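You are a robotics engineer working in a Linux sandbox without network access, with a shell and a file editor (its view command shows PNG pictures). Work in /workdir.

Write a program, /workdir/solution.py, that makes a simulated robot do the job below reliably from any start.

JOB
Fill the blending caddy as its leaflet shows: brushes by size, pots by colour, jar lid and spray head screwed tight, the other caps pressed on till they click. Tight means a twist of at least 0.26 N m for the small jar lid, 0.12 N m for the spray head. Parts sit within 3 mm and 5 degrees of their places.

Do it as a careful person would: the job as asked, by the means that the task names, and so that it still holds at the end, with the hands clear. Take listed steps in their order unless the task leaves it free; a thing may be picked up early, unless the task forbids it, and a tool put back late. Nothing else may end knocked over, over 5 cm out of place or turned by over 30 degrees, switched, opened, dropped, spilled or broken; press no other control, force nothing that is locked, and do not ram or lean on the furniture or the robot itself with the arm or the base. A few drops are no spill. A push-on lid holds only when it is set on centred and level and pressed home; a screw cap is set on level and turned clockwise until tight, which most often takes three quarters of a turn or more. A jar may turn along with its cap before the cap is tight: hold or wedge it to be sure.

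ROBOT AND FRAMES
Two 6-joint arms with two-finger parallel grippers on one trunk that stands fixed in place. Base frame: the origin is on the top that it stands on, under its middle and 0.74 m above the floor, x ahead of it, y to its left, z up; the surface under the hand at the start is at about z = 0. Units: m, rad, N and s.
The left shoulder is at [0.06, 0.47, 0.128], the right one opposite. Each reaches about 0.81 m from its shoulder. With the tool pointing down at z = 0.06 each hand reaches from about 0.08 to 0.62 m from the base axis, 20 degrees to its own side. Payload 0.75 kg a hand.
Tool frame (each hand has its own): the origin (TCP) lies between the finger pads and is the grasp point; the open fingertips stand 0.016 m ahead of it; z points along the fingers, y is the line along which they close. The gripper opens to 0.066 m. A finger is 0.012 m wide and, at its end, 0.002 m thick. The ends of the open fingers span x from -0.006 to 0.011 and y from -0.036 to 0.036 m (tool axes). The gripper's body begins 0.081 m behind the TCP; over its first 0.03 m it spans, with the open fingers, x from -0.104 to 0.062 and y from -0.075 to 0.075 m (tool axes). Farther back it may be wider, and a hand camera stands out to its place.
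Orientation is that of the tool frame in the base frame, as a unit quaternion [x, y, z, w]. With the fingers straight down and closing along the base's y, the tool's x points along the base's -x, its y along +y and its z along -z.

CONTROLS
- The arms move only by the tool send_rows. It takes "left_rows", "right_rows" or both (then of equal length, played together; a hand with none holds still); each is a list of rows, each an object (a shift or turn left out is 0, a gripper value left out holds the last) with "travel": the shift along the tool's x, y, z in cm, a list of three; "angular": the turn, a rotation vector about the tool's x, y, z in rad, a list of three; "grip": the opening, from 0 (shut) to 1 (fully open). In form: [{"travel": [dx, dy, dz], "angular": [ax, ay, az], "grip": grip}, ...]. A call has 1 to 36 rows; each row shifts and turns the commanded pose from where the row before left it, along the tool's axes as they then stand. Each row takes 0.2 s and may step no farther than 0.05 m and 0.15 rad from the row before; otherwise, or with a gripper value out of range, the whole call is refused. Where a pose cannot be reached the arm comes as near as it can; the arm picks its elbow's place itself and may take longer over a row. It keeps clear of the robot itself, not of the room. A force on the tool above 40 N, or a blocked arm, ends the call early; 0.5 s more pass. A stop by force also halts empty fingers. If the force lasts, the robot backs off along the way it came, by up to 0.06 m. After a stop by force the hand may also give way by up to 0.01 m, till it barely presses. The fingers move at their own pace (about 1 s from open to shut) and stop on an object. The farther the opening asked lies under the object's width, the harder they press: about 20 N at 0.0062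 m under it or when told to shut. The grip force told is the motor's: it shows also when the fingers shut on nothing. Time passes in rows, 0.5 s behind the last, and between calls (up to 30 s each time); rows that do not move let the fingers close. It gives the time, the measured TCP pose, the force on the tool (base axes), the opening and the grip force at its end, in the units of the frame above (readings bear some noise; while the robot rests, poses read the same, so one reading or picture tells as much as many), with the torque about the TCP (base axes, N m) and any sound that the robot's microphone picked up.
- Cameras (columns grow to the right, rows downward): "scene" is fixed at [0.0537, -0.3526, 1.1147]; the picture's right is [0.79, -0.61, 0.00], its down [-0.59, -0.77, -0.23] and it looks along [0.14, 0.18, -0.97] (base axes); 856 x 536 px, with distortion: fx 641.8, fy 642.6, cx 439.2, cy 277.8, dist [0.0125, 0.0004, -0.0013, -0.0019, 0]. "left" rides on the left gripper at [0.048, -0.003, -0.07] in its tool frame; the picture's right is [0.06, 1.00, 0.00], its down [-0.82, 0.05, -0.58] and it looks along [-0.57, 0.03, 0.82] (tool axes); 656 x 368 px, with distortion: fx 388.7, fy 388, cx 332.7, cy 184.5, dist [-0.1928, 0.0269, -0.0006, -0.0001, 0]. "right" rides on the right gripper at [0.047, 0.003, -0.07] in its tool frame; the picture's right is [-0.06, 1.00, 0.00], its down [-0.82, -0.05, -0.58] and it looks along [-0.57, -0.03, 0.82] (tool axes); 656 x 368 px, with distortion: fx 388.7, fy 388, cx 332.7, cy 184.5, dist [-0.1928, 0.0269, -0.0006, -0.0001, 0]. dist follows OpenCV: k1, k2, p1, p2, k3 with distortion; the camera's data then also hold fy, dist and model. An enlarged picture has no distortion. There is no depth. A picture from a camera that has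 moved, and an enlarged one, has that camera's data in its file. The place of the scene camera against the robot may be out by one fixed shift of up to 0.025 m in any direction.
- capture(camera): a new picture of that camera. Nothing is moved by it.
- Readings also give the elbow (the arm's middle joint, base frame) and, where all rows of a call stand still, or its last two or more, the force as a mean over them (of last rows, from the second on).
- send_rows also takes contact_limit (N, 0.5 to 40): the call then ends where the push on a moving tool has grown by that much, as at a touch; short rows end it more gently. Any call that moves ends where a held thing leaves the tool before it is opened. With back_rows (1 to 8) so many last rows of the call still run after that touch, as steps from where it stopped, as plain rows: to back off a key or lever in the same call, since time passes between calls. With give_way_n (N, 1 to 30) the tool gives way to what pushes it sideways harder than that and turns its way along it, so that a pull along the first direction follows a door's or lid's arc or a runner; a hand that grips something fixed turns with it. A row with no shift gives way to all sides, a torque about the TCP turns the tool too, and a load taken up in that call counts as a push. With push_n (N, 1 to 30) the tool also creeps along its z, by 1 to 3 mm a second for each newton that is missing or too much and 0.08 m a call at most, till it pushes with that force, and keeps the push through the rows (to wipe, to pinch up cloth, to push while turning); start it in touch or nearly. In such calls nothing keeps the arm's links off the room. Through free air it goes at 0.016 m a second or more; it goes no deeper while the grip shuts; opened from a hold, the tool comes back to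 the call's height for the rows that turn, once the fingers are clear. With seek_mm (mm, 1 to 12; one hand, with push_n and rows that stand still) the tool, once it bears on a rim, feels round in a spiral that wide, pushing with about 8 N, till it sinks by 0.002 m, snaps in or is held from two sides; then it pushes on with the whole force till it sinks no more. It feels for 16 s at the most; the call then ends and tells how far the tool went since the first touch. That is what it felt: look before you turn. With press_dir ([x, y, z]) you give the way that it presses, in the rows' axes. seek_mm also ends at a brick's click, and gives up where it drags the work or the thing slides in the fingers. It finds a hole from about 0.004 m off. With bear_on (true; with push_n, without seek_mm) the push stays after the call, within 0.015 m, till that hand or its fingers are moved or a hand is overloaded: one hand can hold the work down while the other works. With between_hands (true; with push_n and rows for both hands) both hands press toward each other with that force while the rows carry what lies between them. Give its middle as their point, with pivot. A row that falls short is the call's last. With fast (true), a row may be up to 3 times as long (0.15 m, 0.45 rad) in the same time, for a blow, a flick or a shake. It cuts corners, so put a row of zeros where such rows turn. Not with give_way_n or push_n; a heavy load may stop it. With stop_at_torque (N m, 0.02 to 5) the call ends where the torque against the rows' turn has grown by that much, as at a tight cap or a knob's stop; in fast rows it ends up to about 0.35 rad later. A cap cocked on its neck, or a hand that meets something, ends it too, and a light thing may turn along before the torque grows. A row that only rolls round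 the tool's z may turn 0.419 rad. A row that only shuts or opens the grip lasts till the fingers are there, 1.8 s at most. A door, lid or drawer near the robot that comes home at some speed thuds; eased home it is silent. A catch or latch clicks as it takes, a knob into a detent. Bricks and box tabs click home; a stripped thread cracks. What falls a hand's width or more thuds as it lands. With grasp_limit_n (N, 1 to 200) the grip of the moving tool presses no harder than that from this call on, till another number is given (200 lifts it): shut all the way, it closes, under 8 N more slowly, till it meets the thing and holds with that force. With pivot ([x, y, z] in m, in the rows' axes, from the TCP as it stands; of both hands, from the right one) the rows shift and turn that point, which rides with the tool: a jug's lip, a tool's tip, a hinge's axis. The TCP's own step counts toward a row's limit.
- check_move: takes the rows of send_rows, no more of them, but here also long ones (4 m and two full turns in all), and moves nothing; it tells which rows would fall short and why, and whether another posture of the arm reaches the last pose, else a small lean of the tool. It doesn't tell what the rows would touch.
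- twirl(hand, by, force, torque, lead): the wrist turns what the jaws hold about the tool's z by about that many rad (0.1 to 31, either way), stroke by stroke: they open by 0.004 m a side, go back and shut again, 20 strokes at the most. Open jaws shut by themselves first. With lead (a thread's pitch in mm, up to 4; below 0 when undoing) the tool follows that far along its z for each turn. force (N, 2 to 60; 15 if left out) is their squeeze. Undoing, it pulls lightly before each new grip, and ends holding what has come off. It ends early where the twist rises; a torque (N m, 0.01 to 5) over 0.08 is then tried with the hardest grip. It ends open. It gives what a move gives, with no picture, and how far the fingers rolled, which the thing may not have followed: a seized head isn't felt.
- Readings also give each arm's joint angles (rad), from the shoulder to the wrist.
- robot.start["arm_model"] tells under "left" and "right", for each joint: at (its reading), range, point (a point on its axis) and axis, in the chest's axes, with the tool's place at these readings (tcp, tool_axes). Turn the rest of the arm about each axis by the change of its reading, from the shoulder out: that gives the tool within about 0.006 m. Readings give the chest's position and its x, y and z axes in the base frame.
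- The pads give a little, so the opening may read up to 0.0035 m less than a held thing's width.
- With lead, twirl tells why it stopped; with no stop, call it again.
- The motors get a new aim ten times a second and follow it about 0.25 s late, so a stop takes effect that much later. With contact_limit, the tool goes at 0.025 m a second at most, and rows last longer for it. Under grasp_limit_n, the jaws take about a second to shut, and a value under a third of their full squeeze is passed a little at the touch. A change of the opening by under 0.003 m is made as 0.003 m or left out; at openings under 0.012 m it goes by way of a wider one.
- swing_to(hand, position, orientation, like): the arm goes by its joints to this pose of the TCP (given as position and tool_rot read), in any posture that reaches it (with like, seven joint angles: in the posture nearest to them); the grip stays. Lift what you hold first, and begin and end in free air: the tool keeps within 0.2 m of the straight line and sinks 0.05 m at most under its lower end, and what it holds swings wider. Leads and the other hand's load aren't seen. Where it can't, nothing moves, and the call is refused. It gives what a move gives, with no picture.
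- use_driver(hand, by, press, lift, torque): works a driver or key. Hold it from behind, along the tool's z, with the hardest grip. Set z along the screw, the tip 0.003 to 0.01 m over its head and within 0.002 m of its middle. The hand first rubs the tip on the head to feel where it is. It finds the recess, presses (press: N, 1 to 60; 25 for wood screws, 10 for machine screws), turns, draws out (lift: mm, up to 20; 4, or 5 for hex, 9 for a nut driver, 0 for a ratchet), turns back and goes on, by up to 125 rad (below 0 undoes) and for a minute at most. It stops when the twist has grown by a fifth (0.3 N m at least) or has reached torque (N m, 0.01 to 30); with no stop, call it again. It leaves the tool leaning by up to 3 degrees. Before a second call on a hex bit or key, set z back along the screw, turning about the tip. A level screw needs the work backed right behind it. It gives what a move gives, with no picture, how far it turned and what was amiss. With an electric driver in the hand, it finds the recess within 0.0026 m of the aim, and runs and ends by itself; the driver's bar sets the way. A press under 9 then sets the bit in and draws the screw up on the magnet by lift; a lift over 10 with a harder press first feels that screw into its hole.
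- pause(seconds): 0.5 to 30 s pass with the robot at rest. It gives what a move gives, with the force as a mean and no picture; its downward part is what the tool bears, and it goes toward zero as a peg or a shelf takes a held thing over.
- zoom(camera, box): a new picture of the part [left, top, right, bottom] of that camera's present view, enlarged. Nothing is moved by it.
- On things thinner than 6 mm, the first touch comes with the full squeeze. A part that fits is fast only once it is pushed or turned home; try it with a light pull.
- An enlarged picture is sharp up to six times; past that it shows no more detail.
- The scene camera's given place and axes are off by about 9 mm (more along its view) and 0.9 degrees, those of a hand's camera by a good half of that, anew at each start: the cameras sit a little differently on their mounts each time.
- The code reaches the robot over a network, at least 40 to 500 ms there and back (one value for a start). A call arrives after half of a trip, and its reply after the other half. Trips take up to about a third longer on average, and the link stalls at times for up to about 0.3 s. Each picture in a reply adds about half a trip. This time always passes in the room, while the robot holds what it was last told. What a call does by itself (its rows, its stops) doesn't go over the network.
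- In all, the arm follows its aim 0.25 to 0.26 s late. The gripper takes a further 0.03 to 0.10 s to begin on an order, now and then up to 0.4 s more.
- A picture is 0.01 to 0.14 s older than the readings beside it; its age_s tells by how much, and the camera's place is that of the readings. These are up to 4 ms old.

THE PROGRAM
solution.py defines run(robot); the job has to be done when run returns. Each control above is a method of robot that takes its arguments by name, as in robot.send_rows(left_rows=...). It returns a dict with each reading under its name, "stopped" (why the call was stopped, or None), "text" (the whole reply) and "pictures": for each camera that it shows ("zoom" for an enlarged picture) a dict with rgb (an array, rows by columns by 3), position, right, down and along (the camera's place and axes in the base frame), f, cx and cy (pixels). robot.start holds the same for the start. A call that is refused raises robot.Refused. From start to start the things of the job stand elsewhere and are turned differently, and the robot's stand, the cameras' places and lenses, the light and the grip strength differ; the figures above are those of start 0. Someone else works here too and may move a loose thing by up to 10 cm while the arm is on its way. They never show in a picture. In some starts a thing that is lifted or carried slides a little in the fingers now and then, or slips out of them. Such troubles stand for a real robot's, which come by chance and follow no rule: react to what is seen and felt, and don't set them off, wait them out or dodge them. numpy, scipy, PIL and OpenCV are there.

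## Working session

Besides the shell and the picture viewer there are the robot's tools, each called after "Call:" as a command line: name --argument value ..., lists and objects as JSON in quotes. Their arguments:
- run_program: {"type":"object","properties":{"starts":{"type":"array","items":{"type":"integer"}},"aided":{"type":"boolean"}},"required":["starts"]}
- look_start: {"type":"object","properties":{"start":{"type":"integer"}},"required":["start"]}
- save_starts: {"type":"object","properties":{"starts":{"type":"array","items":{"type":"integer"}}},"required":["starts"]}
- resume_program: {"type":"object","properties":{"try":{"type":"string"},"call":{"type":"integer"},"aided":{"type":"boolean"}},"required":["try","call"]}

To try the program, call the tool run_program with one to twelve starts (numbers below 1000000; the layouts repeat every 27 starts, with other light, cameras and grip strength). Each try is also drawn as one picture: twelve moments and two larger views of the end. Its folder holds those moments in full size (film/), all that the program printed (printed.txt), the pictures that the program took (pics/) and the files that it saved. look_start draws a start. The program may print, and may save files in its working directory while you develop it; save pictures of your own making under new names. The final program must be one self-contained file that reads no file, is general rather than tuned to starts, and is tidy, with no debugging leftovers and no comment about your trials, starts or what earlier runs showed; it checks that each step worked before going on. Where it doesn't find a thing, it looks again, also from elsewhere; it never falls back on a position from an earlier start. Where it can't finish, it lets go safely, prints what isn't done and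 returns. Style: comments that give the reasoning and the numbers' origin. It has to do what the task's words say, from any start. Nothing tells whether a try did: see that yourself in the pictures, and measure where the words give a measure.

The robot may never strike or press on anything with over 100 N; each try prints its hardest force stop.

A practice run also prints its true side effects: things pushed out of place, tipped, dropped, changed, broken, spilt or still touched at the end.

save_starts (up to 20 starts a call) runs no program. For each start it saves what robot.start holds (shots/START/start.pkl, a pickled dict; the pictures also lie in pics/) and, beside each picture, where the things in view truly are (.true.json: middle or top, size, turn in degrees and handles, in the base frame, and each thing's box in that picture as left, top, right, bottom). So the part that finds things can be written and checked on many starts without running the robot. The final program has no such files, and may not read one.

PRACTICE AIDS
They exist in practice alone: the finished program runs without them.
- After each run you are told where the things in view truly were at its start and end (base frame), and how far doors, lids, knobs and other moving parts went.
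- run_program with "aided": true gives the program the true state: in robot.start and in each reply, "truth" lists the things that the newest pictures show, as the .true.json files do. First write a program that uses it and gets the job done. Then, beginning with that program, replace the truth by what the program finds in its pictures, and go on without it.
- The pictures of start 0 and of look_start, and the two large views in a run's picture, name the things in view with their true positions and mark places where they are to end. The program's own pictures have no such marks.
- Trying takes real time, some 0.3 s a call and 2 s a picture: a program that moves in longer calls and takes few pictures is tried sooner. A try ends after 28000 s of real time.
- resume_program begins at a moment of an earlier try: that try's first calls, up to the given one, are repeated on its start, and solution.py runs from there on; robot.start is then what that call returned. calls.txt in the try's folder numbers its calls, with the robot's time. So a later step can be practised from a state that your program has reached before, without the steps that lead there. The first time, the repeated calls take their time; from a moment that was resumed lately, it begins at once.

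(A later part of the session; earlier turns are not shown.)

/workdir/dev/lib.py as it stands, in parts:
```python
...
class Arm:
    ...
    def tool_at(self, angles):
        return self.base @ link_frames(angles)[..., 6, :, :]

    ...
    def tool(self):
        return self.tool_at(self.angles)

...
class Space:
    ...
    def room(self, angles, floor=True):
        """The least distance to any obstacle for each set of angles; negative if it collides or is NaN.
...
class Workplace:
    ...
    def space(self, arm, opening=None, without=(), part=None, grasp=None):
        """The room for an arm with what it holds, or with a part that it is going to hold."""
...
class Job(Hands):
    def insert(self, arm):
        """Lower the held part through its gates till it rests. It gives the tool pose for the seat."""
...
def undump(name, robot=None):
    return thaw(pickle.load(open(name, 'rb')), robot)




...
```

Call:
run_program --starts '[9,12]' --aided true

```text
start 9: the program ran to its end; ended at 226 s after 93 calls; force stops 0; side effects: none; picture: runs/042_start9/film.png
truly, at the start (base frame, m): blending caddy middle [0.233, -0.181, 0.045], turned 173.0 degrees; white paint pot middle [0.253, -0.006, 0.022], turned 156.0 degrees; teal paint pot middle [0.094, 0.001, 0.022], turned -44.0 degrees; blue paint pot middle [0.186, 0.023, 0.022], turned 128.0 degrees; purple paint pot middle [0.166, 0.132, 0.022], turned 100.0 degrees; small mist bottle middle [0.583, -0.091, 0.037], turned 173.0 degrees; small retarder jar middle [0.474, 0.278, 0.031], turned -177.0 degrees; rinse cup middle [0.42, 0.193, 0.033], turned -19.0 degrees; brush bridge middle [0.257, -0.354, 0.005], turned 0.0 degrees; white blending brush middle [0.318, -0.521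, 0.018], turned 92.0 degrees; green blending brush middle [0.316, -0.418, 0.019], turned 92.0 degrees; blue blending brush middle [0.325, -0.628, 0.02], turned 92.0 degrees; red blending brush middle [0.322, -0.471, 0.021], turned 92.0 degrees; black blending brush middle [0.329, -0.575, 0.021], turned 92.0 degrees; white pot lid middle [0.275, 0.185, 0.006], turned -73.0 degrees; teal pot lid middle [0.424, -0.015, 0.006], turned 111.0 degrees
truly, at the end (base frame, m): blending caddy middle [0.233, -0.181, 0.045], turned 173.0 degrees; white paint pot middle [0.253, -0.006, 0.022], turned 156.0 degrees; teal paint pot middle [0.094, 0.001, 0.022], turned -44.0 degrees; blue paint pot middle [0.186, 0.023, 0.022], turned 128.0 degrees; purple paint pot middle [0.166, 0.132, 0.022], turned 100.0 degrees; small mist bottle middle [0.583, -0.091, 0.037], turned 173.0 degrees; small retarder jar middle [0.474, 0.278, 0.031], turned -177.0 degrees; rinse cup middle [0.42, 0.193, 0.033], turned -19.0 degrees; brush bridge middle [0.257, -0.354, 0.005], turned 0.0 degrees; white blending brush middle [0.318, -0.521, 0.018], turned 92.0 degrees; green blending brush middle [0.316, -0.418, 0.019], turned 92.0 degrees; blue blending brush middle [0.325, -0.628, 0.02], turned 92.0 degrees; red blending brush middle [0.322, -0.471, 0.021], turned 92.0 degrees; black blending brush middle [0.329, -0.575, 0.021], turned 92.0 degrees; teal pot lid middle [0.424, -0.015, 0.006], turned 111.0 degrees; blue pot lid middle [0.046, 0.106, 0.006], turned -103.0 degrees
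[c55 p24 sim 122 real 64 wait 63]
[c93 p42 sim 226 real 138 wait 120] 29 rms 0.62 [ 0.      0.      3.0185  0.2291 -0.182   0.    ]

start 12: the program ran to its end; ended at 240 s after 92 calls; force stops 0; side effects: none; picture: runs/042_start12/film.png
truly, at the start (base frame, m): blending caddy middle [0.201, -0.116, 0.045], turned 92.0 degrees; white paint pot middle [0.217, 0.076, 0.022], turned -94.0 degrees; teal paint pot middle [-0.043, 0.077, 0.022], turned -7.0 degrees; blue paint pot middle [0.154, 0.121, 0.022], turned -113.0 degrees; purple paint pot middle [0.216, 0.145, 0.022], turned -90.0 degrees; small mist bottle middle [0.516, 0.181, 0.037], turned -59.0 degrees; small retarder jar middle [0.339, 0.25, 0.031], turned 164.0 degrees; rinse cup middle [0.445, 0.051, 0.033], turned 28.0 degrees; brush bridge middle [0.295, -0.305, 0.005], turned 0.0 degrees; white blending brush middle [0.295, -0.473, 0.018], turned 98.0 degrees; green blending brush middle [0.282, -0.371, 0.019], turned 98.0 degrees; blue blending brush middle [0.313, -0.579, 0.02], turned 98.0 degrees; red blending brush middle [0.294, -0.423, 0.021], turned 98.0 degrees; black blending brush middle [0.311, -0.526, 0.021], turned 98.0 degrees; white pot lid middle [0.247, 0.229, 0.006], turned -94.0 degrees; teal pot lid middle [0.288, 0.085, 0.006], turned -89.0 degrees
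truly, at the end (base frame, m): blending caddy middle [0.201, -0.116, 0.045], turned 92.0 degrees; white paint pot middle [0.217, 0.076, 0.022], turned -94.0 degrees; teal paint pot middle [-0.043, 0.077, 0.022], turned -7.0 degrees; blue paint pot middle [0.154, 0.121, 0.022], turned -113.0 degrees; purple paint pot middle [0.216, 0.145, 0.022], turned -90.0 degrees; small mist bottle middle [0.516, 0.181, 0.037], turned -59.0 degrees; small retarder jar middle [0.339, 0.25, 0.031], turned 164.0 degrees; rinse cup middle [0.445, 0.051, 0.033], turned 28.0 degrees; brush bridge middle [0.295, -0.305, 0.005], turned 0.0 degrees; white blending brush middle [0.295, -0.473, 0.018], turned 98.0 degrees; green blending brush middle [0.282, -0.371, 0.019], turned 98.0 degrees; blue blending brush middle [0.313, -0.579, 0.02], turned 98.0 degrees; red blending brush middle [0.294, -0.423, 0.021], turned 98.0 degrees; black blending brush middle [0.311, -0.526, 0.021], turned 98.0 degrees; white pot lid middle [0.247, 0.229, 0.006], turned -94.0 degrees; teal pot lid middle [0.288, 0.085, 0.006], turned -89.0 degrees
[c55 p24 sim 139 real 73 wait 72]
[c92 p42 sim 239 real 144 wait 127] 27 rms 0.58 [ 0.      0.      1.6156  0.1991 -0.1146  0.    ]
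```

Call:
run_program --starts '[0,1,2,3,4,5,6,7,8,10,11,13]' --aided true

```text
start 0: the program ran to its end; ended at 230 s after 88 calls; force stops 0; side effects: none; picture: runs/043_start0/film.png
truly, at the start (base frame, m): blending caddy middle [0.295, -0.17, 0.045], turned -90.0 degrees; white paint pot middle [0.265, 0.032, 0.022], turned -83.0 degrees; teal paint pot middle [0.208, 0.104, 0.022], turned -146.0 degrees; blue paint pot middle [0.17, 0.043, 0.022], turned -89.0 degrees; purple paint pot middle [0.282, 0.102, 0.022], turned -91.0 degrees; small mist bottle middle [0.459, 0.052, 0.037], turned -173.0 degrees; small retarder jar middle [0.407, 0.203, 0.031], turned -96.0 degrees; rinse cup middle [0.477, -0.259, 0.033], turned -83.0 degrees; brush bridge middle [0.345, -0.355, 0.005], turned 0.0 degrees; white blending brush middle [0.343, -0.514, 0.018], turned 88.0 degrees; green blending brush middle [0.348, -0.411, 0.019], turned 88.0 degrees; blue blending brush middle [0.341, -0.621, 0.02], turned 88.0 degrees; red blending brush middle [0.351, -0.465, 0.021], turned 88.0 degrees; black blending brush middle [0.349, -0.569, 0.021], turned 88.0 degrees; white pot lid middle [0.309, 0.18, 0.006], turned -82.0 degrees; teal pot lid middle [0.357, 0.02, 0.006], turned -90.0 degrees
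truly, at the end (base frame, m): blending caddy middle [0.295, -0.17, 0.045], turned -90.0 degrees; white paint pot middle [0.265, 0.032, 0.022], turned -83.0 degrees; teal paint pot middle [0.208, 0.104, 0.022], turned -146.0 degrees; blue paint pot middle [0.17, 0.043, 0.022], turned -89.0 degrees; purple paint pot middle [0.282, 0.102, 0.022], turned -91.0 degrees; small mist bottle middle [0.459, 0.052, 0.037], turned -173.0 degrees; small retarder jar middle [0.407, 0.203, 0.031], turned -96.0 degrees; rinse cup middle [0.477, -0.259, 0.033], turned -83.0 degrees; brush bridge middle [0.345, -0.355, 0.005], turned 0.0 degrees; white blending brush middle [0.343, -0.514, 0.018], turned 88.0 degrees; green blending brush middle [0.348, -0.411, 0.019], turned 88.0 degrees; blue blending brush middle [0.341, -0.621, 0.02], turned 88.0 degrees; red blending brush middle [0.351, -0.465, 0.021], turned 88.0 degrees; black blending brush middle [0.349, -0.569, 0.021], turned 88.0 degrees; white pot lid middle [0.309, 0.18, 0.006], turned -82.0 degrees; teal pot lid middle [0.357, 0.02, 0.006], turned -90.0 degrees
[c54 p24 sim 126 real 104 wait 104]
Traceback (most recent call last):
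  File "solution.py", line 1929, in run
    w.survey(); print(robot.stamp()); w.calibrate(); print(robot.stamp(), len(w.sightings), 'rms', np.sqrt(np.mean(w.misses ** 2)).round(2), untwist(w.caddy))
                                      ~~~~~~~~~~~^^
  File "solution.py", line 1371, in calibrate
    for view in self.tour(arm, chosen):
                ~~~~~~~~~^^^^^^^^^^^^^
  File "solution.py", line 1325, in tour
    self.go(arm, postures.pop(np.argmin(span(np.array(postures), arm.angles))), FULL_OPENING)
    ~~~~~~~^^^^^^^^^^^^^^^^^^^^^^^^^^^^^^^^^^^^^^^^^^^^^^^^^^^^^^^^^^^^^^^^^^^^^^^^^^^^^^^^^^
  File "solution.py", line 1286, in go
    arm.follow(*self.space(arm, widest).route(arm.angles, angles, margin), opening=opening)
    ~~~~~~~~~~^^^^^^^^^^^^^^^^^^^^^^^^^^^^^^^^^^^^^^^^^^^^^^^^^^^^^^^^^^^^^^^^^^^^^^^^^^^^^
  File "solution.py", line 354, in follow
    raise Trouble(f'the {self.name} arm fell short by {span(self.angles, self.goal):.3f} m')
<run_path>.Trouble: the left arm fell short by 0.016 m

start 1: the program ran to its end; ended at 211 s after 90 calls; force stops 0; side effects: none; picture: runs/043_start1/film.png
truly, at the start (base frame, m): blending caddy middle [0.295, -0.17, 0.045], turned -90.0 degrees; white paint pot middle [0.274, 0.019, 0.022], turned -104.0 degrees; teal paint pot middle [0.152, 0.087, 0.022], turned 11.0 degrees; blue paint pot middle [0.047, -0.141, 0.022], turned -145.0 degrees; purple paint pot middle [0.232, 0.094, 0.022], turned -112.0 degrees; small mist bottle middle [0.568, 0.124, 0.037], turned -173.0 degrees; small retarder jar middle [0.35, 0.189, 0.031], turned -89.0 degrees; rinse cup middle [0.557, -0.008, 0.033], turned -86.0 degrees; brush bridge middle [0.345, -0.355, 0.005], turned 0.0 degrees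; white blending brush middle [0.32, -0.521, 0.018], turned 101.0 degrees; green blending brush middle [0.301, -0.419, 0.019], turned 101.0 degrees; blue blending brush middle [0.343, -0.625, 0.02], turned 101.0 degrees; red blending brush middle [0.316, -0.47, 0.021], turned 101.0 degrees; black blending brush middle [0.338, -0.572, 0.021], turned 101.0 degrees; white pot lid middle [0.273, 0.184, 0.006], turned -84.0 degrees; teal pot lid middle [0.376, 0.028, 0.006], turned -95.0 degrees
truly, at the end (base frame, m): blending caddy middle [0.295, -0.17, 0.045], turned -90.0 degrees; white paint pot middle [0.274, 0.019, 0.022], turned -104.0 degrees; teal paint pot middle [0.152, 0.087, 0.022], turned 11.0 degrees; blue paint pot middle [0.047, -0.141, 0.022], turned -145.0 degrees; small mist bottle middle [0.568, 0.124, 0.037], turned -173.0 degrees; small retarder jar middle [0.35, 0.189, 0.031], turned -89.0 degrees; rinse cup middle [0.557, -0.008, 0.033], turned -86.0 degrees; brush bridge middle [0.345, -0.355, 0.005], turned 0.0 degrees; white blending brush middle [0.32, -0.521, 0.018], turned 101.0 degrees; green blending brush middle [0.301, -0.419, 0.019], turned 101.0 degrees; blue blending brush middle [0.343, -0.625, 0.02], turned 101.0 degrees; red blending brush middle [0.316, -0.47, 0.021], turned 101.0 degrees; black blending brush middle [0.338, -0.572, 0.021], turned 101.0 degrees; white pot lid middle [0.273, 0.184, 0.006], turned -84.0 degrees; teal pot lid middle [0.376, 0.028, 0.006], turned -95.0 degrees; blue pot lid middle [0.059, 0.093, 0.006], turned 101.0 degrees
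[c53 p24 sim 113 real 98 wait 97]
[c90 p42 sim 210 real 201 wait 177] 27 rms 0.69 [ 0.      0.     -1.5615  0.2956 -0.168   0.    ]

start 2: the program ran to its end; ended at 215 s after 92 calls; force stops 0; side effects: none; picture: runs/043_start2/film.png
truly, at the start (base frame, m): blending caddy middle [0.295, -0.12, 0.045], turned -90.0 degrees; white paint pot middle [0.278, 0.084, 0.022], turned -91.0 degrees; teal paint pot middle [0.107, 0.133, 0.022], turned -99.0 degrees; blue paint pot middle [0.193, 0.101, 0.022], turned 59.0 degrees; purple paint pot middle [0.284, 0.147, 0.022], turned -96.0 degrees; small mist bottle middle [0.516, 0.252, 0.037], turned 174.0 degrees; small retarder jar middle [0.425, 0.217, 0.031], turned -115.0 degrees; rinse cup middle [0.096, -0.084, 0.033], turned -145.0 degrees; brush bridge middle [0.328, -0.305, 0.005], turned -1.0 degrees; white blending brush middle [0.367, -0.462, 0.018], turned 93.0 degrees; green blending brush middle [0.364, -0.36, 0.019], turned 93.0 degrees; blue blending brush middle [0.376, -0.569, 0.02], turned 93.0 degrees; red blending brush middle [0.371, -0.412, 0.021], turned 93.0 degrees; black blending brush middle [0.379, -0.516, 0.021], turned 93.0 degrees; white pot lid middle [0.333, 0.248, 0.006], turned -109.0 degrees; teal pot lid middle [0.376, 0.068, 0.006], turned -98.0 degrees
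truly, at the end (base frame, m): blending caddy middle [0.295, -0.12, 0.045], turned -90.0 degrees; white paint pot middle [0.278, 0.084, 0.022], turned -91.0 degrees; teal paint pot middle [0.107, 0.133, 0.022], turned -99.0 degrees; blue paint pot middle [0.193, 0.101, 0.022], turned 59.0 degrees; purple paint pot middle [0.284, 0.147, 0.022], turned -96.0 degrees; small mist bottle middle [0.516, 0.252, 0.037], turned 174.0 degrees; small retarder jar middle [0.425, 0.217, 0.031], turned -115.0 degrees; rinse cup middle [0.096, -0.084, 0.033], turned -145.0 degrees; brush bridge middle [0.328, -0.305, 0.005], turned -1.0 degrees; white blending brush middle [0.367, -0.462, 0.018], turned 93.0 degrees; green blending brush middle [0.364, -0.36, 0.019], turned 93.0 degrees; blue blending brush middle [0.376, -0.569, 0.02], turned 93.0 degrees; red blending brush middle [0.371, -0.412, 0.021], turned 93.0 degrees; black blending brush middle [0.379, -0.516, 0.021], turned 93.0 degrees; white pot lid middle [0.333, 0.248, 0.006], turned -109.0 degrees; teal pot lid middle [0.376, 0.068, 0.006], turned -98.0 degrees
[c53 p24 sim 112 real 81 wait 80]
[c92 p42 sim 214 real 183 wait 156] 28 rms 0.61 [-0.     -0.     -1.5718  0.2899 -0.121   0.    ]

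start 3: the program ran to its end; ended at 219 s after 93 calls; force stops 0; side effects: none; picture: runs/043_start3/film.png
truly, at the start (base frame, m): blending caddy middle [0.256, -0.122, 0.045], turned -94.0 degrees; white paint pot middle [0.191, 0.068, 0.022], turned -170.0 degrees; teal paint pot middle [0.157, 0.129, 0.022], turned 7.0 degrees; blue paint pot middle [0.051, -0.102, 0.022], turned -154.0 degrees; purple paint pot middle [0.134, 0.069, 0.022], turned -87.0 degrees; small mist bottle middle [0.55, 0.081, 0.037], turned -28.0 degrees; small retarder jar middle [0.385, 0.235, 0.031], turned 24.0 degrees; rinse cup middle [0.521, -0.058, 0.033], turned -119.0 degrees; brush bridge middle [0.259, -0.313, 0.005], turned 0.0 degrees; white blending brush middle [0.32, -0.469, 0.018], turned 89.0 degrees; green blending brush middle [0.324, -0.366, 0.019], turned 89.0 degrees; blue blending brush middle [0.32, -0.576, 0.02], turned 89.0 degrees; red blending brush middle [0.327, -0.419, 0.021], turned 89.0 degrees; black blending brush middle [0.327, -0.523, 0.021], turned 89.0 degrees; white pot lid middle [0.214, 0.229, 0.006], turned -88.0 degrees; teal pot lid middle [0.36, 0.076, 0.006], turned -94.0 degrees
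truly, at the end (base frame, m): blending caddy middle [0.256, -0.122, 0.045], turned -94.0 degrees; white paint pot middle [0.191, 0.068, 0.022], turned -170.0 degrees; teal paint pot middle [0.157, 0.129, 0.022], turned 7.0 degrees; blue paint pot middle [0.051, -0.102, 0.022], turned -154.0 degrees; purple paint pot middle [0.134, 0.069, 0.022], turned -87.0 degrees; small mist bottle middle [0.55, 0.081, 0.037], turned -28.0 degrees; small retarder jar middle [0.385, 0.235, 0.031], turned 24.0 degrees; rinse cup middle [0.521, -0.058, 0.033], turned -119.0 degrees; brush bridge middle [0.259, -0.313, 0.005], turned 0.0 degrees; white blending brush middle [0.32, -0.469, 0.018], turned 89.0 degrees; green blending brush middle [0.324, -0.366, 0.019], turned 89.0 degrees; blue blending brush middle [0.32, -0.576, 0.02], turned 89.0 degrees; red blending brush middle [0.327, -0.419, 0.021], turned 89.0 degrees; black blending brush middle [0.327, -0.523, 0.021], turned 89.0 degrees; white pot lid middle [0.214, 0.229, 0.006], turned -88.0 degrees; teal pot lid middle [0.36, 0.076, 0.006], turned -94.0 degrees
[c54 p24 sim 113 real 82 wait 81]
[c93 p42 sim 218 real 180 wait 154] 29 rms 0.65 [-0.     -0.     -1.6327  0.2471 -0.122   0.    ]

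start 4: the program ran to its end; ended at 215 s after 91 calls; force stops 0; side effects: none; picture: runs/043_start4/film.png
truly, at the start (base frame, m): blending caddy middle [0.301, -0.172, 0.045], turned -89.0 degrees; white paint pot middle [0.272, 0.036, 0.022], turned -86.0 degrees; teal paint pot middle [0.095, 0.094, 0.022], turned -169.0 degrees; blue paint pot middle [0.21, 0.059, 0.022], turned -109.0 degrees; purple paint pot middle [0.292, 0.094, 0.022], turned -87.0 degrees; small mist bottle middle [0.151, -0.031, 0.037], turned -20.0 degrees; small retarder jar middle [0.336, 0.168, 0.031], turned -159.0 degrees; rinse cup middle [0.502, 0.07, 0.033], turned 18.0 degrees; brush bridge middle [0.345, -0.355, 0.005], turned 0.0 degrees; white blending brush middle [0.31, -0.514, 0.018], turned 88.0 degrees; green blending brush middle [0.314, -0.411, 0.019], turned 88.0 degrees; blue blending brush middle [0.309, -0.621, 0.02], turned 88.0 degrees; red blending brush middle [0.317, -0.464, 0.021], turned 88.0 degrees; black blending brush middle [0.317, -0.568, 0.021], turned 88.0 degrees; white pot lid middle [0.246, 0.175, 0.006], turned 147.0 degrees; teal pot lid middle [0.405, 0.024, 0.006], turned -66.0 degrees
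truly, at the end (base frame, m): blending caddy middle [0.301, -0.172, 0.045], turned -89.0 degrees; white paint pot middle [0.272, 0.036, 0.022], turned -86.0 degrees; teal paint pot middle [0.095, 0.094, 0.022], turned -169.0 degrees; blue paint pot middle [0.21, 0.059, 0.022], turned -109.0 degrees; purple paint pot middle [0.292, 0.094, 0.022], turned -87.0 degrees; small mist bottle middle [0.151, -0.031, 0.037], turned -20.0 degrees; small retarder jar middle [0.336, 0.168, 0.031], turned -159.0 degrees; rinse cup middle [0.502, 0.07, 0.033], turned 18.0 degrees; brush bridge middle [0.345, -0.355, 0.005], turned 0.0 degrees; white blending brush middle [0.31, -0.514, 0.018], turned 88.0 degrees; green blending brush middle [0.314, -0.411, 0.019], turned 88.0 degrees; blue blending brush middle [0.309, -0.621, 0.02], turned 88.0 degrees; red blending brush middle [0.317, -0.464, 0.021], turned 88.0 degrees; black blending brush middle [0.317, -0.568, 0.021], turned 88.0 degrees; teal pot lid middle [0.405, 0.024, 0.006], turned -66.0 degrees; blue pot lid middle [0.133, 0.191, 0.006], turned 169.0 degrees
[c53 p24 sim 107 real 96 wait 96]
[c91 p42 sim 215 real 202 wait 177] 28 rms 0.73 [ 0.      0.     -1.5503  0.2976 -0.1712  0.    ]

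start 5: the program ran to its end; ended at 218 s after 91 calls; force stops 0; side effects: none; picture: runs/043_start5/film.png
truly, at the start (base frame, m): blending caddy middle [0.256, -0.121, 0.045], turned -90.0 degrees; white paint pot middle [0.238, 0.065, 0.022], turned -88.0 degrees; teal paint pot middle [0.054, 0.092, 0.022], turned -108.0 degrees; blue paint pot middle [0.139, 0.099, 0.022], turned 142.0 degrees; purple paint pot middle [0.221, 0.148, 0.022], turned -106.0 degrees; small mist bottle middle [0.008, 0.245, 0.037], turned -82.0 degrees; small retarder jar middle [0.341, 0.26, 0.031], turned -179.0 degrees; rinse cup middle [0.306, 0.18, 0.033], turned -4.0 degrees; brush bridge middle [0.278, -0.299, 0.005], turned 0.0 degrees; white blending brush middle [0.287, -0.461, 0.018], turned 92.0 degrees; green blending brush middle [0.284, -0.358, 0.019], turned 92.0 degrees; blue blending brush middle [0.294, -0.568, 0.02], turned 92.0 degrees; red blending brush middle [0.29, -0.411, 0.021], turned 92.0 degrees; black blending brush middle [0.297, -0.514, 0.021], turned 92.0 degrees; white pot lid middle [0.222, 0.233, 0.006], turned -89.0 degrees; teal pot lid middle [0.351, 0.087, 0.006], turned -89.0 degrees
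truly, at the end (base frame, m): blending caddy middle [0.256, -0.121, 0.045], turned -90.0 degrees; white paint pot middle [0.238, 0.065, 0.022], turned -88.0 degrees; teal paint pot middle [0.054, 0.092, 0.022], turned -108.0 degrees; blue paint pot middle [0.139, 0.099, 0.022], turned 142.0 degrees; purple paint pot middle [0.221, 0.148, 0.022], turned -106.0 degrees; small mist bottle middle [0.008, 0.245, 0.037], turned -82.0 degrees; small retarder jar middle [0.341, 0.26, 0.031], turned -179.0 degrees; rinse cup middle [0.306, 0.18, 0.033], turned -4.0 degrees; brush bridge middle [0.278, -0.299, 0.005], turned 0.0 degrees; white blending brush middle [0.287, -0.461, 0.018], turned 92.0 degrees; green blending brush middle [0.284, -0.358, 0.019], turned 92.0 degrees; blue blending brush middle [0.294, -0.568, 0.02], turned 92.0 degrees; red blending brush middle [0.29, -0.411, 0.021], turned 92.0 degrees; black blending brush middle [0.297, -0.514, 0.021], turned 92.0 degrees; teal pot lid middle [0.351, 0.087, 0.006], turned -89.0 degrees; blue pot lid middle [0.089, 0.203, 0.006], turned -112.0 degrees
[c53 p24 sim 115 real 101 wait 100]
[c91 p42 sim 217 real 206 wait 183] 27 rms 0.88 [ 0.      0.     -1.5654  0.2578 -0.1203  0.    ]

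start 6: the program ran to its end; ended at 197 s after 93 calls; force stops 0; side effects: none; picture: runs/043_start6/film.png
truly, at the start (base frame, m): blending caddy middle [0.295, -0.22, 0.045], turned -90.0 degrees; white paint pot middle [0.295, 0.049, 0.022], turned 167.0 degrees; teal paint pot middle [0.136, 0.025, 0.022], turned 13.0 degrees; blue paint pot middle [0.129, -0.078, 0.022], turned -3.0 degrees; purple paint pot middle [0.243, -0.012, 0.022], turned 101.0 degrees; small mist bottle middle [0.603, -0.058, 0.037], turned 23.0 degrees; small retarder jar middle [0.358, 0.109, 0.031], turned -89.0 degrees; rinse cup middle [0.467, 0.213, 0.033], turned 143.0 degrees; brush bridge middle [0.288, -0.407, 0.005], turned -1.0 degrees; white blending brush middle [0.37, -0.571, 0.018], turned 84.0 degrees; green blending brush middle [0.383, -0.468, 0.019], turned 84.0 degrees; blue blending brush middle [0.361, -0.677, 0.02], turned 84.0 degrees; red blending brush middle [0.382, -0.521, 0.021], turned 84.0 degrees; black blending brush middle [0.373, -0.625, 0.021], turned 84.0 degrees; white pot lid middle [0.264, 0.113, 0.006], turned 9.0 degrees; teal pot lid middle [0.354, -0.025, 0.006], turned -74.0 degrees
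truly, at the end (base frame, m): blending caddy middle [0.295, -0.22, 0.045], turned -90.0 degrees; white paint pot middle [0.295, 0.049, 0.022], turned 167.0 degrees; teal paint pot middle [0.136, 0.025, 0.022], turned 13.0 degrees; blue paint pot middle [0.129, -0.078, 0.022], turned -3.0 degrees; purple paint pot middle [0.243, -0.012, 0.022], turned 101.0 degrees; small mist bottle middle [0.603, -0.058, 0.037], turned 23.0 degrees; small retarder jar middle [0.358, 0.109, 0.031], turned -89.0 degrees; rinse cup middle [0.467, 0.213, 0.033], turned 143.0 degrees; brush bridge middle [0.288, -0.407, 0.005], turned -1.0 degrees; white blending brush middle [0.37, -0.571, 0.018], turned 84.0 degrees; green blending brush middle [0.383, -0.468, 0.019], turned 84.0 degrees; blue blending brush middle [0.361, -0.677, 0.02], turned 84.0 degrees; red blending brush middle [0.382, -0.521, 0.021], turned 84.0 degrees; black blending brush middle [0.373, -0.625, 0.021], turned 84.0 degrees; white pot lid middle [0.264, 0.113, 0.006], turned 9.0 degrees; teal pot lid middle [0.354, -0.025, 0.006], turned -74.0 degrees
[c54 p24 sim 105 real 95 wait 94]
[c93 p42 sim 197 real 192 wait 168] 27 rms 0.76 [ 0.      0.     -1.5702  0.2952 -0.2207  0.    ]

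start 7: the program ran to its end; ended at 204 s after 91 calls; force stops 0; side effects: none; picture: runs/043_start7/film.png
truly, at the start (base frame, m): blending caddy middle [0.229, -0.172, 0.045], turned -93.0 degrees; white paint pot middle [0.233, 0.024, 0.022], turned -94.0 degrees; teal paint pot middle [0.162, 0.094, 0.022], turned -106.0 degrees; blue paint pot middle [0.085, -0.037, 0.022], turned -70.0 degrees; purple paint pot middle [0.242, 0.091, 0.022], turned 67.0 degrees; small mist bottle middle [0.383, 0.318, 0.037], turned 165.0 degrees; small retarder jar middle [0.336, 0.201, 0.031], turned 7.0 degrees; rinse cup middle [0.506, 0.034, 0.033], turned -12.0 degrees; brush bridge middle [0.295, -0.355, 0.005], turned 0.0 degrees; white blending brush middle [0.315, -0.522, 0.018], turned 96.0 degrees; green blending brush middle [0.306, -0.419, 0.019], turned 96.0 degrees; blue blending brush middle [0.329, -0.628, 0.02], turned 96.0 degrees; red blending brush middle [0.316, -0.471, 0.021], turned 96.0 degrees; black blending brush middle [0.329, -0.575, 0.021], turned 96.0 degrees; white pot lid middle [0.253, 0.185, 0.006], turned -104.0 degrees; teal pot lid middle [0.335, 0.016, 0.006], turned -85.0 degrees
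truly, at the end (base frame, m): blending caddy middle [0.229, -0.172, 0.045], turned -93.0 degrees; white paint pot middle [0.233, 0.024, 0.022], turned -94.0 degrees; teal paint pot middle [0.162, 0.094, 0.022], turned -106.0 degrees; blue paint pot middle [0.085, -0.037, 0.022], turned -70.0 degrees; purple paint pot middle [0.242, 0.091, 0.022], turned 67.0 degrees; small mist bottle middle [0.383, 0.318, 0.037], turned 165.0 degrees; small retarder jar middle [0.336, 0.201, 0.031], turned 7.0 degrees; rinse cup middle [0.506, 0.034, 0.033], turned -12.0 degrees; brush bridge middle [0.295, -0.355, 0.005], turned 0.0 degrees; white blending brush middle [0.315, -0.522, 0.018], turned 96.0 degrees; green blending brush middle [0.306, -0.419, 0.019], turned 96.0 degrees; blue blending brush middle [0.329, -0.628, 0.02], turned 96.0 degrees; red blending brush middle [0.316, -0.471, 0.021], turned 96.0 degrees; black blending brush middle [0.329, -0.575, 0.021], turned 96.0 degrees; white pot lid middle [0.253, 0.185, 0.006], turned -104.0 degrees; teal pot lid middle [0.335, 0.016, 0.006], turned -85.0 degrees
[c53 p24 sim 104 real 94 wait 93]
[c91 p42 sim 203 real 205 wait 178] 28 rms 0.53 [-0.     -0.     -1.6147  0.2362 -0.1708  0.    ]

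start 8: the program ran to its end; ended at 173 s after 90 calls; force stops 0; side effects: none; picture: runs/043_start8/film.png
truly, at the start (base frame, m): blending caddy middle [0.295, -0.27, 0.045], turned -90.0 degrees; white paint pot middle [0.275, -0.071, 0.022], turned -47.0 degrees; teal paint pot middle [0.076, -0.084, 0.022], turned -55.0 degrees; blue paint pot middle [0.159, -0.061, 0.022], turned 132.0 degrees; purple paint pot middle [0.297, 0.0, 0.022], turned -96.0 degrees; small mist bottle middle [0.522, -0.255, 0.037], turned -86.0 degrees; small retarder jar middle [0.534, 0.107, 0.031], turned -168.0 degrees; rinse cup middle [0.648, -0.087, 0.033], turned -111.0 degrees; brush bridge middle [0.361, -0.45, 0.005], turned -1.0 degrees; white blending brush middle [0.366, -0.606, 0.018], turned 90.0 degrees; green blending brush middle [0.367, -0.503, 0.019], turned 90.0 degrees; blue blending brush middle [0.368, -0.713, 0.02], turned 90.0 degrees; red blending brush middle [0.371, -0.556, 0.021], turned 90.0 degrees; black blending brush middle [0.374, -0.66, 0.021], turned 90.0 degrees; white pot lid middle [0.176, 0.046, 0.006], turned -106.0 degrees; teal pot lid middle [0.355, -0.08, 0.006], turned -90.0 degrees
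truly, at the end (base frame, m): blending caddy middle [0.295, -0.27, 0.045], turned -90.0 degrees; teal paint pot middle [0.076, -0.084, 0.022], turned -55.0 degrees; blue paint pot middle [0.159, -0.061, 0.022], turned 132.0 degrees; purple paint pot middle [0.297, 0.0, 0.022], turned -96.0 degrees; small mist bottle middle [0.522, -0.255, 0.037], turned -86.0 degrees; small retarder jar middle [0.534, 0.107, 0.031], turned -168.0 degrees; rinse cup middle [0.648, -0.087, 0.033], turned -111.0 degrees; brush bridge middle [0.361, -0.45, 0.005], turned -1.0 degrees; white blending brush middle [0.366, -0.606, 0.018], turned 90.0 degrees; green blending brush middle [0.367, -0.503, 0.019], turned 90.0 degrees; blue blending brush middle [0.368, -0.713, 0.02], turned 90.0 degrees; red blending brush middle [0.371, -0.556, 0.021], turned 90.0 degrees; black blending brush middle [0.374, -0.66, 0.021], turned 90.0 degrees; white pot lid middle [0.176, 0.046, 0.006], turned -106.0 degrees; teal pot lid middle [0.355, -0.08, 0.006], turned -90.0 degrees; blue pot lid middle [0.071, 0.101, 0.006], turned -35.0 degrees
[c53 p24 sim 100 real 92 wait 91]
[c90 p42 sim 173 real 185 wait 160] 29 rms 0.71 [ 0.      0.     -1.5701  0.2991 -0.2706  0.    ]

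start 10: the program ran to its end; ended at 197 s after 90 calls; force stops 0; side effects: none; picture: runs/043_start10/film.png
truly, at the start (base frame, m): blending caddy middle [0.286, -0.222, 0.045], turned -87.0 degrees; white paint pot middle [0.27, -0.019, 0.022], turned -95.0 degrees; teal paint pot middle [0.175, -0.029, 0.022], turned -42.0 degrees; blue paint pot middle [0.105, -0.22, 0.022], turned -120.0 degrees; purple paint pot middle [0.253, 0.046, 0.022], turned -13.0 degrees; small mist bottle middle [0.409, 0.204, 0.037], turned 55.0 degrees; small retarder jar middle [0.424, 0.102, 0.031], turned -82.0 degrees; rinse cup middle [0.606, -0.098, 0.033], turned 143.0 degrees; brush bridge middle [0.345, -0.405, 0.005], turned 0.0 degrees; white blending brush middle [0.296, -0.563, 0.018], turned 87.0 degrees; green blending brush middle [0.303, -0.46, 0.019], turned 87.0 degrees; blue blending brush middle [0.293, -0.67, 0.02], turned 87.0 degrees; red blending brush middle [0.305, -0.514, 0.021], turned 87.0 degrees; black blending brush middle [0.301, -0.618, 0.021], turned 87.0 degrees; white pot lid middle [0.31, 0.121, 0.006], turned -60.0 degrees; teal pot lid middle [0.356, -0.026, 0.006], turned -101.0 degrees
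truly, at the end (base frame, m): blending caddy middle [0.286, -0.222, 0.045], turned -87.0 degrees; white paint pot middle [0.27, -0.019, 0.022], turned -95.0 degrees; blue paint pot middle [0.105, -0.22, 0.022], turned -120.0 degrees; purple paint pot middle [0.253, 0.046, 0.022], turned -13.0 degrees; small mist bottle middle [0.409, 0.204, 0.037], turned 55.0 degrees; small retarder jar middle [0.424, 0.102, 0.031], turned -82.0 degrees; rinse cup middle [0.606, -0.098, 0.033], turned 143.0 degrees; brush bridge middle [0.345, -0.405, 0.005], turned 0.0 degrees; white blending brush middle [0.296, -0.563, 0.018], turned 87.0 degrees; green blending brush middle [0.303, -0.46, 0.019], turned 87.0 degrees; blue blending brush middle [0.293, -0.67, 0.02], turned 87.0 degrees; red blending brush middle [0.305, -0.514, 0.021], turned 87.0 degrees; black blending brush middle [0.301, -0.618, 0.021], turned 87.0 degrees; white pot lid middle [0.31, 0.121, 0.006], turned -60.0 degrees; teal pot lid middle [0.356, -0.026, 0.006], turned -101.0 degrees; blue pot lid middle [0.144, 0.111, 0.006], turned -4.0 degrees
[c52 p24 sim 109 real 80 wait 80]
[c90 p42 sim 197 real 175 wait 147] 28 rms 0.93 [ 0.      0.     -1.5129  0.2903 -0.2251  0.    ]

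start 11: the program ran to its end; ended at 200 s after 91 calls; force stops 0; side effects: none; picture: runs/043_start11/film.png
truly, at the start (base frame, m): blending caddy middle [0.284, -0.171, 0.045], turned -92.0 degrees; white paint pot middle [0.224, 0.063, 0.022], turned 94.0 degrees; teal paint pot middle [0.053, 0.096, 0.022], turned -22.0 degrees; blue paint pot middle [0.125, -0.125, 0.022], turned -149.0 degrees; purple paint pot middle [0.289, 0.088, 0.022], turned -105.0 degrees; small mist bottle middle [0.128, 0.138, 0.037], turned -170.0 degrees; small retarder jar middle [0.366, 0.194, 0.031], turned -95.0 degrees; rinse cup middle [0.561, 0.112, 0.033], turned -102.0 degrees; brush bridge middle [0.345, -0.355, 0.005], turned 0.0 degrees; white blending brush middle [0.338, -0.509, 0.018], turned 87.0 degrees; green blending brush middle [0.344, -0.406, 0.019], turned 87.0 degrees; blue blending brush middle [0.335, -0.616, 0.02], turned 87.0 degrees; red blending brush middle [0.346, -0.459, 0.021], turned 87.0 degrees; black blending brush middle [0.343, -0.563, 0.021], turned 87.0 degrees; white pot lid middle [0.279, 0.159, 0.006], turned 165.0 degrees; teal pot lid middle [0.312, 0.024, 0.006], turned -86.0 degrees
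truly, at the end (base frame, m): blending caddy middle [0.284, -0.171, 0.045], turned -92.0 degrees; white paint pot middle [0.224, 0.063, 0.022], turned 94.0 degrees; teal paint pot middle [0.053, 0.096, 0.022], turned -22.0 degrees; blue paint pot middle [0.125, -0.125, 0.022], turned -149.0 degrees; purple paint pot middle [0.289, 0.088, 0.022], turned -105.0 degrees; small mist bottle middle [0.128, 0.138, 0.037], turned -170.0 degrees; small retarder jar middle [0.366, 0.194, 0.031], turned -95.0 degrees; rinse cup middle [0.561, 0.112, 0.033], turned -102.0 degrees; brush bridge middle [0.345, -0.355, 0.005], turned 0.0 degrees; white blending brush middle [0.338, -0.509, 0.018], turned 87.0 degrees; green blending brush middle [0.344, -0.406, 0.019], turned 87.0 degrees; blue blending brush middle [0.335, -0.616, 0.02], turned 87.0 degrees; red blending brush middle [0.346, -0.459, 0.021], turned 87.0 degrees; black blending brush middle [0.343, -0.563, 0.021], turned 87.0 degrees; white pot lid middle [0.279, 0.159, 0.006], turned 165.0 degrees; teal pot lid middle [0.312, 0.024, 0.006], turned -86.0 degrees
[c53 p24 sim 100 real 74 wait 73]
[c91 p42 sim 200 real 169 wait 145] 29 rms 0.69 [-0.     -0.     -1.6116  0.2862 -0.1728  0.    ]

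start 13: the program ran to its end; ended at 126 s after 53 calls; force stops 0; side effects: none; picture: runs/043_start13/film.png
truly, at the start (base frame, m): blending caddy middle [0.29, -0.219, 0.045], turned -88.0 degrees; white paint pot middle [0.276, -0.022, 0.022], turned -92.0 degrees; teal paint pot middle [0.112, -0.057, 0.022], turned -110.0 degrees; blue paint pot middle [0.207, -0.029, 0.022], turned -64.0 degrees; purple paint pot middle [0.247, 0.051, 0.022], turned -78.0 degrees; small mist bottle middle [0.047, 0.093, 0.037], turned -120.0 degrees; small retarder jar middle [0.387, 0.161, 0.031], turned -80.0 degrees; rinse cup middle [0.497, 0.164, 0.033], turned 20.0 degrees; brush bridge middle [0.286, -0.409, 0.005], turned 1.0 degrees; white blending brush middle [0.291, -0.579, 0.018], turned 89.0 degrees; green blending brush middle [0.294, -0.476, 0.019], turned 89.0 degrees; blue blending brush middle [0.293, -0.686, 0.02], turned 89.0 degrees; red blending brush middle [0.298, -0.529, 0.021], turned 89.0 degrees; black blending brush middle [0.299, -0.633, 0.021], turned 89.0 degrees; white pot lid middle [0.286, 0.122, 0.006], turned -86.0 degrees; teal pot lid middle [0.436, -0.068, 0.006], turned -71.0 degrees
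truly, at the end (base frame, m): blending caddy middle [0.29, -0.219, 0.045], turned -88.0 degrees; white paint pot middle [0.276, -0.022, 0.022], turned -92.0 degrees; teal paint pot middle [0.112, -0.057, 0.022], turned -110.0 degrees; blue paint pot middle [0.207, -0.029, 0.022], turned -64.0 degrees; small mist bottle middle [0.047, 0.093, 0.037], turned -120.0 degrees; small retarder jar middle [0.387, 0.161, 0.031], turned -80.0 degrees; rinse cup middle [0.497, 0.164, 0.033], turned 20.0 degrees; brush bridge middle [0.286, -0.409, 0.005], turned 1.0 degrees; white blending brush middle [0.291, -0.579, 0.018], turned 89.0 degrees; green blending brush middle [0.294, -0.476, 0.019], turned 89.0 degrees; blue blending brush middle [0.293, -0.686, 0.02], turned 89.0 degrees; red blending brush middle [0.298, -0.529, 0.021], turned 89.0 degrees; black blending brush middle [0.299, -0.633, 0.021], turned 89.0 degrees; white pot lid middle [0.286, 0.122, 0.006], turned -86.0 degrees; teal pot lid middle [0.436, -0.068, 0.006], turned -71.0 degrees; blue pot lid middle [0.156, 0.123, 0.006], turned 128.0 degrees
Traceback (most recent call last):
  File "solution.py", line 1929, in run
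    w.survey(); print(robot.stamp()); w.calibrate(); print(robot.stamp(), len(w.sightings), 'rms', np.sqrt(np.mean(w.misses ** 2)).round(2), untwist(w.caddy))
    ~~~~~~~~^^
  File "solution.py", line 1351, in survey
    self.views = self.look_over(places[((x > 0.16) | (abs(y) < 0.36)) & ((x < 0.56) | (y > -0.3))], 24, (0.3, 0.42))
                 ~~~~~~~~~~~~~~^^^^^^^^^^^^^^^^^^^^^^^^^^^^^^^^^^^^^^^^^^^^^^^^^^^^^^^^^^^^^^^^^^^^^^^^^^^^^^^^^^^^^
  File "solution.py", line 1345, in look_over
    return [view for arm, indices in tours.items() for view in self.tour(arm, postures[indices])]
                                                               ~~~~~~~~~^^^^^^^^^^^^^^^^^^^^^^^^
  File "solution.py", line 1325, in tour
    self.go(arm, postures.pop(np.argmin(span(np.array(postures), arm.angles))), FULL_OPENING)
    ~~~~~~~^^^^^^^^^^^^^^^^^^^^^^^^^^^^^^^^^^^^^^^^^^^^^^^^^^^^^^^^^^^^^^^^^^^^^^^^^^^^^^^^^^
  File "solution.py", line 1286, in go
    arm.follow(*self.space(arm, widest).route(arm.angles, angles, margin), opening=opening)
    ~~~~~~~~~~^^^^^^^^^^^^^^^^^^^^^^^^^^^^^^^^^^^^^^^^^^^^^^^^^^^^^^^^^^^^^^^^^^^^^^^^^^^^^
  File "solution.py", line 354, in follow
    raise Trouble(f'the {self.name} arm fell short by {span(self.angles, self.goal):.3f} m')
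<run_path>.Trouble: the right arm fell short by 0.203 m
```

```bash
nproc; cat /workdir/runs/043_start*/printed.txt | grep rms
```

```text
2
    w.survey(); print(robot.stamp()); w.calibrate(); print(robot.stamp(), len(w.sightings), 'rms', np.sqrt(np.mean(w.misses ** 2)).round(2), untwist(w.caddy))
[c90 p42 sim 210 real 201 wait 177] 27 rms 0.69 [ 0.      0.     -1.5615  0.2956 -0.168   0.    ]
[c90 p42 sim 197 real 175 wait 147] 28 rms 0.93 [ 0.      0.     -1.5129  0.2903 -0.2251  0.    ]
[c91 p42 sim 200 real 169 wait 145] 29 rms 0.69 [-0.     -0.     -1.6116  0.2862 -0.1728  0.    ]
    w.survey(); print(robot.stamp()); w.calibrate(); print(robot.stamp(), len(w.sightings), 'rms', np.sqrt(np.mean(w.misses ** 2)).round(2), untwist(w.caddy))
[c92 p42 sim 214 real 183 wait 156] 28 rms 0.61 [-0.     -0.     -1.5718  0.2899 -0.121   0.    ]
[c93 p42 sim 218 real 180 wait 154] 29 rms 0.65 [-0.     -0.     -1.6327  0.2471 -0.122   0.    ]
[c91 p42 sim 215 real 202 wait 177] 28 rms 0.73 [ 0.      0.     -1.5503  0.2976 -0.1712  0.    ]
[c91 p42 sim 217 real 206 wait 183] 27 rms 0.88 [ 0.      0.     -1.5654  0.2578 -0.1203  0.    ]
[c93 p42 sim 197 real 192 wait 168] 27 rms 0.76 [ 0.      0.     -1.5702  0.2952 -0.2207  0.    ]
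[c91 p42 sim 203 real 205 wait 178] 28 rms 0.53 [-0.     -0.     -1.6147  0.2362 -0.1708  0.    ]
[c90 p42 sim 173 real 185 wait 160] 29 rms 0.71 [ 0.      0.     -1.5701  0.2991 -0.2706  0.    ]
```

```bash
cd /workdir; ls runs/043_start13; tail -3 runs/043_start13/calls.txt | cut -c1-600; tail -2 runs/043_start0/calls.txt | cut -c1-400; cat > tmp/t2.py <<'E'
import sys; sys.path.insert(0,'/workdir/dev')
from lib import *
for n in (13,0):
    d=undump(f'/workdir/runs/043_start{n}/w.pkl'); w=d['w']
    for a in w.arms: print(a.name,a.readings,a.goal-a.offsets,a.tool[:3,3],a.tool_at(a.goal)[:3,3]); print([l[:300] for l in a.text.split('\n') if not l.startswith(('left','right','chest','time'))])
E
python3 tmp/t2.py
```

```text
calls.txt
film
film.png
pics
printed.txt
solution.py
w.pkl
51 112.5 s capture
52 120.7 s send_rows
53 126.2 s send_rows
87 226.7 s capture
88 230.1 s send_rows
left [ 0.0376 -0.1991  1.4068 -0.0066  1.932   0.037 ] [ 0.0357 -0.1972  1.4074  0.      1.9322  0.0365] [0.3397 0.4793 0.3407] [0.34 0.48 0.34]
[]
right [-0.0334 -0.9601  1.735   0.6623  1.7892  1.477 ] [-0.0751 -1.0685  2.1663  0.7433  1.7621  2.2849] [ 0.1418 -0.3528  0.4247] [ 0.1345 -0.3426  0.3155]
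[]
left [-1.0869  0.7843  0.5446 -0.106   1.1619  2.901 ] [-1.0861  0.7705  0.5762 -0.1122  1.1409  2.904 ] [ 0.3503 -0.1316  0.2097] [ 0.3494 -0.1309  0.2091]
[]
right [ 0.0724 -0.1948  1.4076 -0.0367  1.9286  0.002 ] [ 0.0487 -0.2018  1.4179 -0.0414  1.9225  0.0016] [ 0.3407 -0.4531  0.3406] [ 0.3399 -0.4607  0.34  ]
[]
```

```bash
cd /workdir; cat > tmp/t2.py <<'E'
import sys; sys.path.insert(0,'/workdir/dev')
from lib import *
d=undump(f'/workdir/runs/043_start13/w.pkl'); w=d['w']; a=w.right
print(a.text[:1500])
sp=w.space(a); print(sp.room(np.array([a.angles,a.goal])))
E
python3 tmp/t2.py; ls runs/043_start13/film
```

```text
time: 126.2
left_position: [0.3389, 0.4795, 0.3452]
left_tool_rot: [0.002, 1.0, 0.0, 0.007]
left_ft_force: [0.7, 0.3, -0.2]
left_moment: [0.03, -0.02, 0.08]
left_gripper_width: 0.0661
left_finger_force: 0.1
left_joint angles: [-0.033, -0.204, 0.0, 1.396, 0.0, 1.936, -0.038]
left_elbow: [0.0578, 0.4699, 0.434]
right_position: [0.1418, -0.3528, 0.4247]
right_tool_rot: [0.507, 0.768, 0.391, 0.014]
right_ft_force: [0.7, -0.5, 6.0]
right_moment: [-0.17, 0.09, 0.1]
right_gripper_width: 0.0661
right_finger_force: 0.0
right_joint angles: [-0.033, -0.96, 0.0, 1.735, 0.663, 1.789, 1.477]
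right_elbow: [-0.1521, -0.4629, 0.349]
right hand out of reach, approached as far as the arm can: row 22 (row 22: the arm can't take that pose from this posture; short by 0.013 m and 0.122 rad)
right joints allow a turn about the tool's z of: [1.92, -6.109]
chest position: [-0.0, 0.0002, 0.1279]
chest axes: [[1.0, 0.0, 0.0], [0.0, 1.0, 0.0], [0.0, 0.0, 1.0]]
[0.0266 0.03  ]
00_0s.png
01_13s.png
02_21s.png
03_33s.png
04_42s.png
05_58s.png
06_66s.png
07_80s.png
08_89s.png
09_104s.png
10_112s.png
11_126s.png
```

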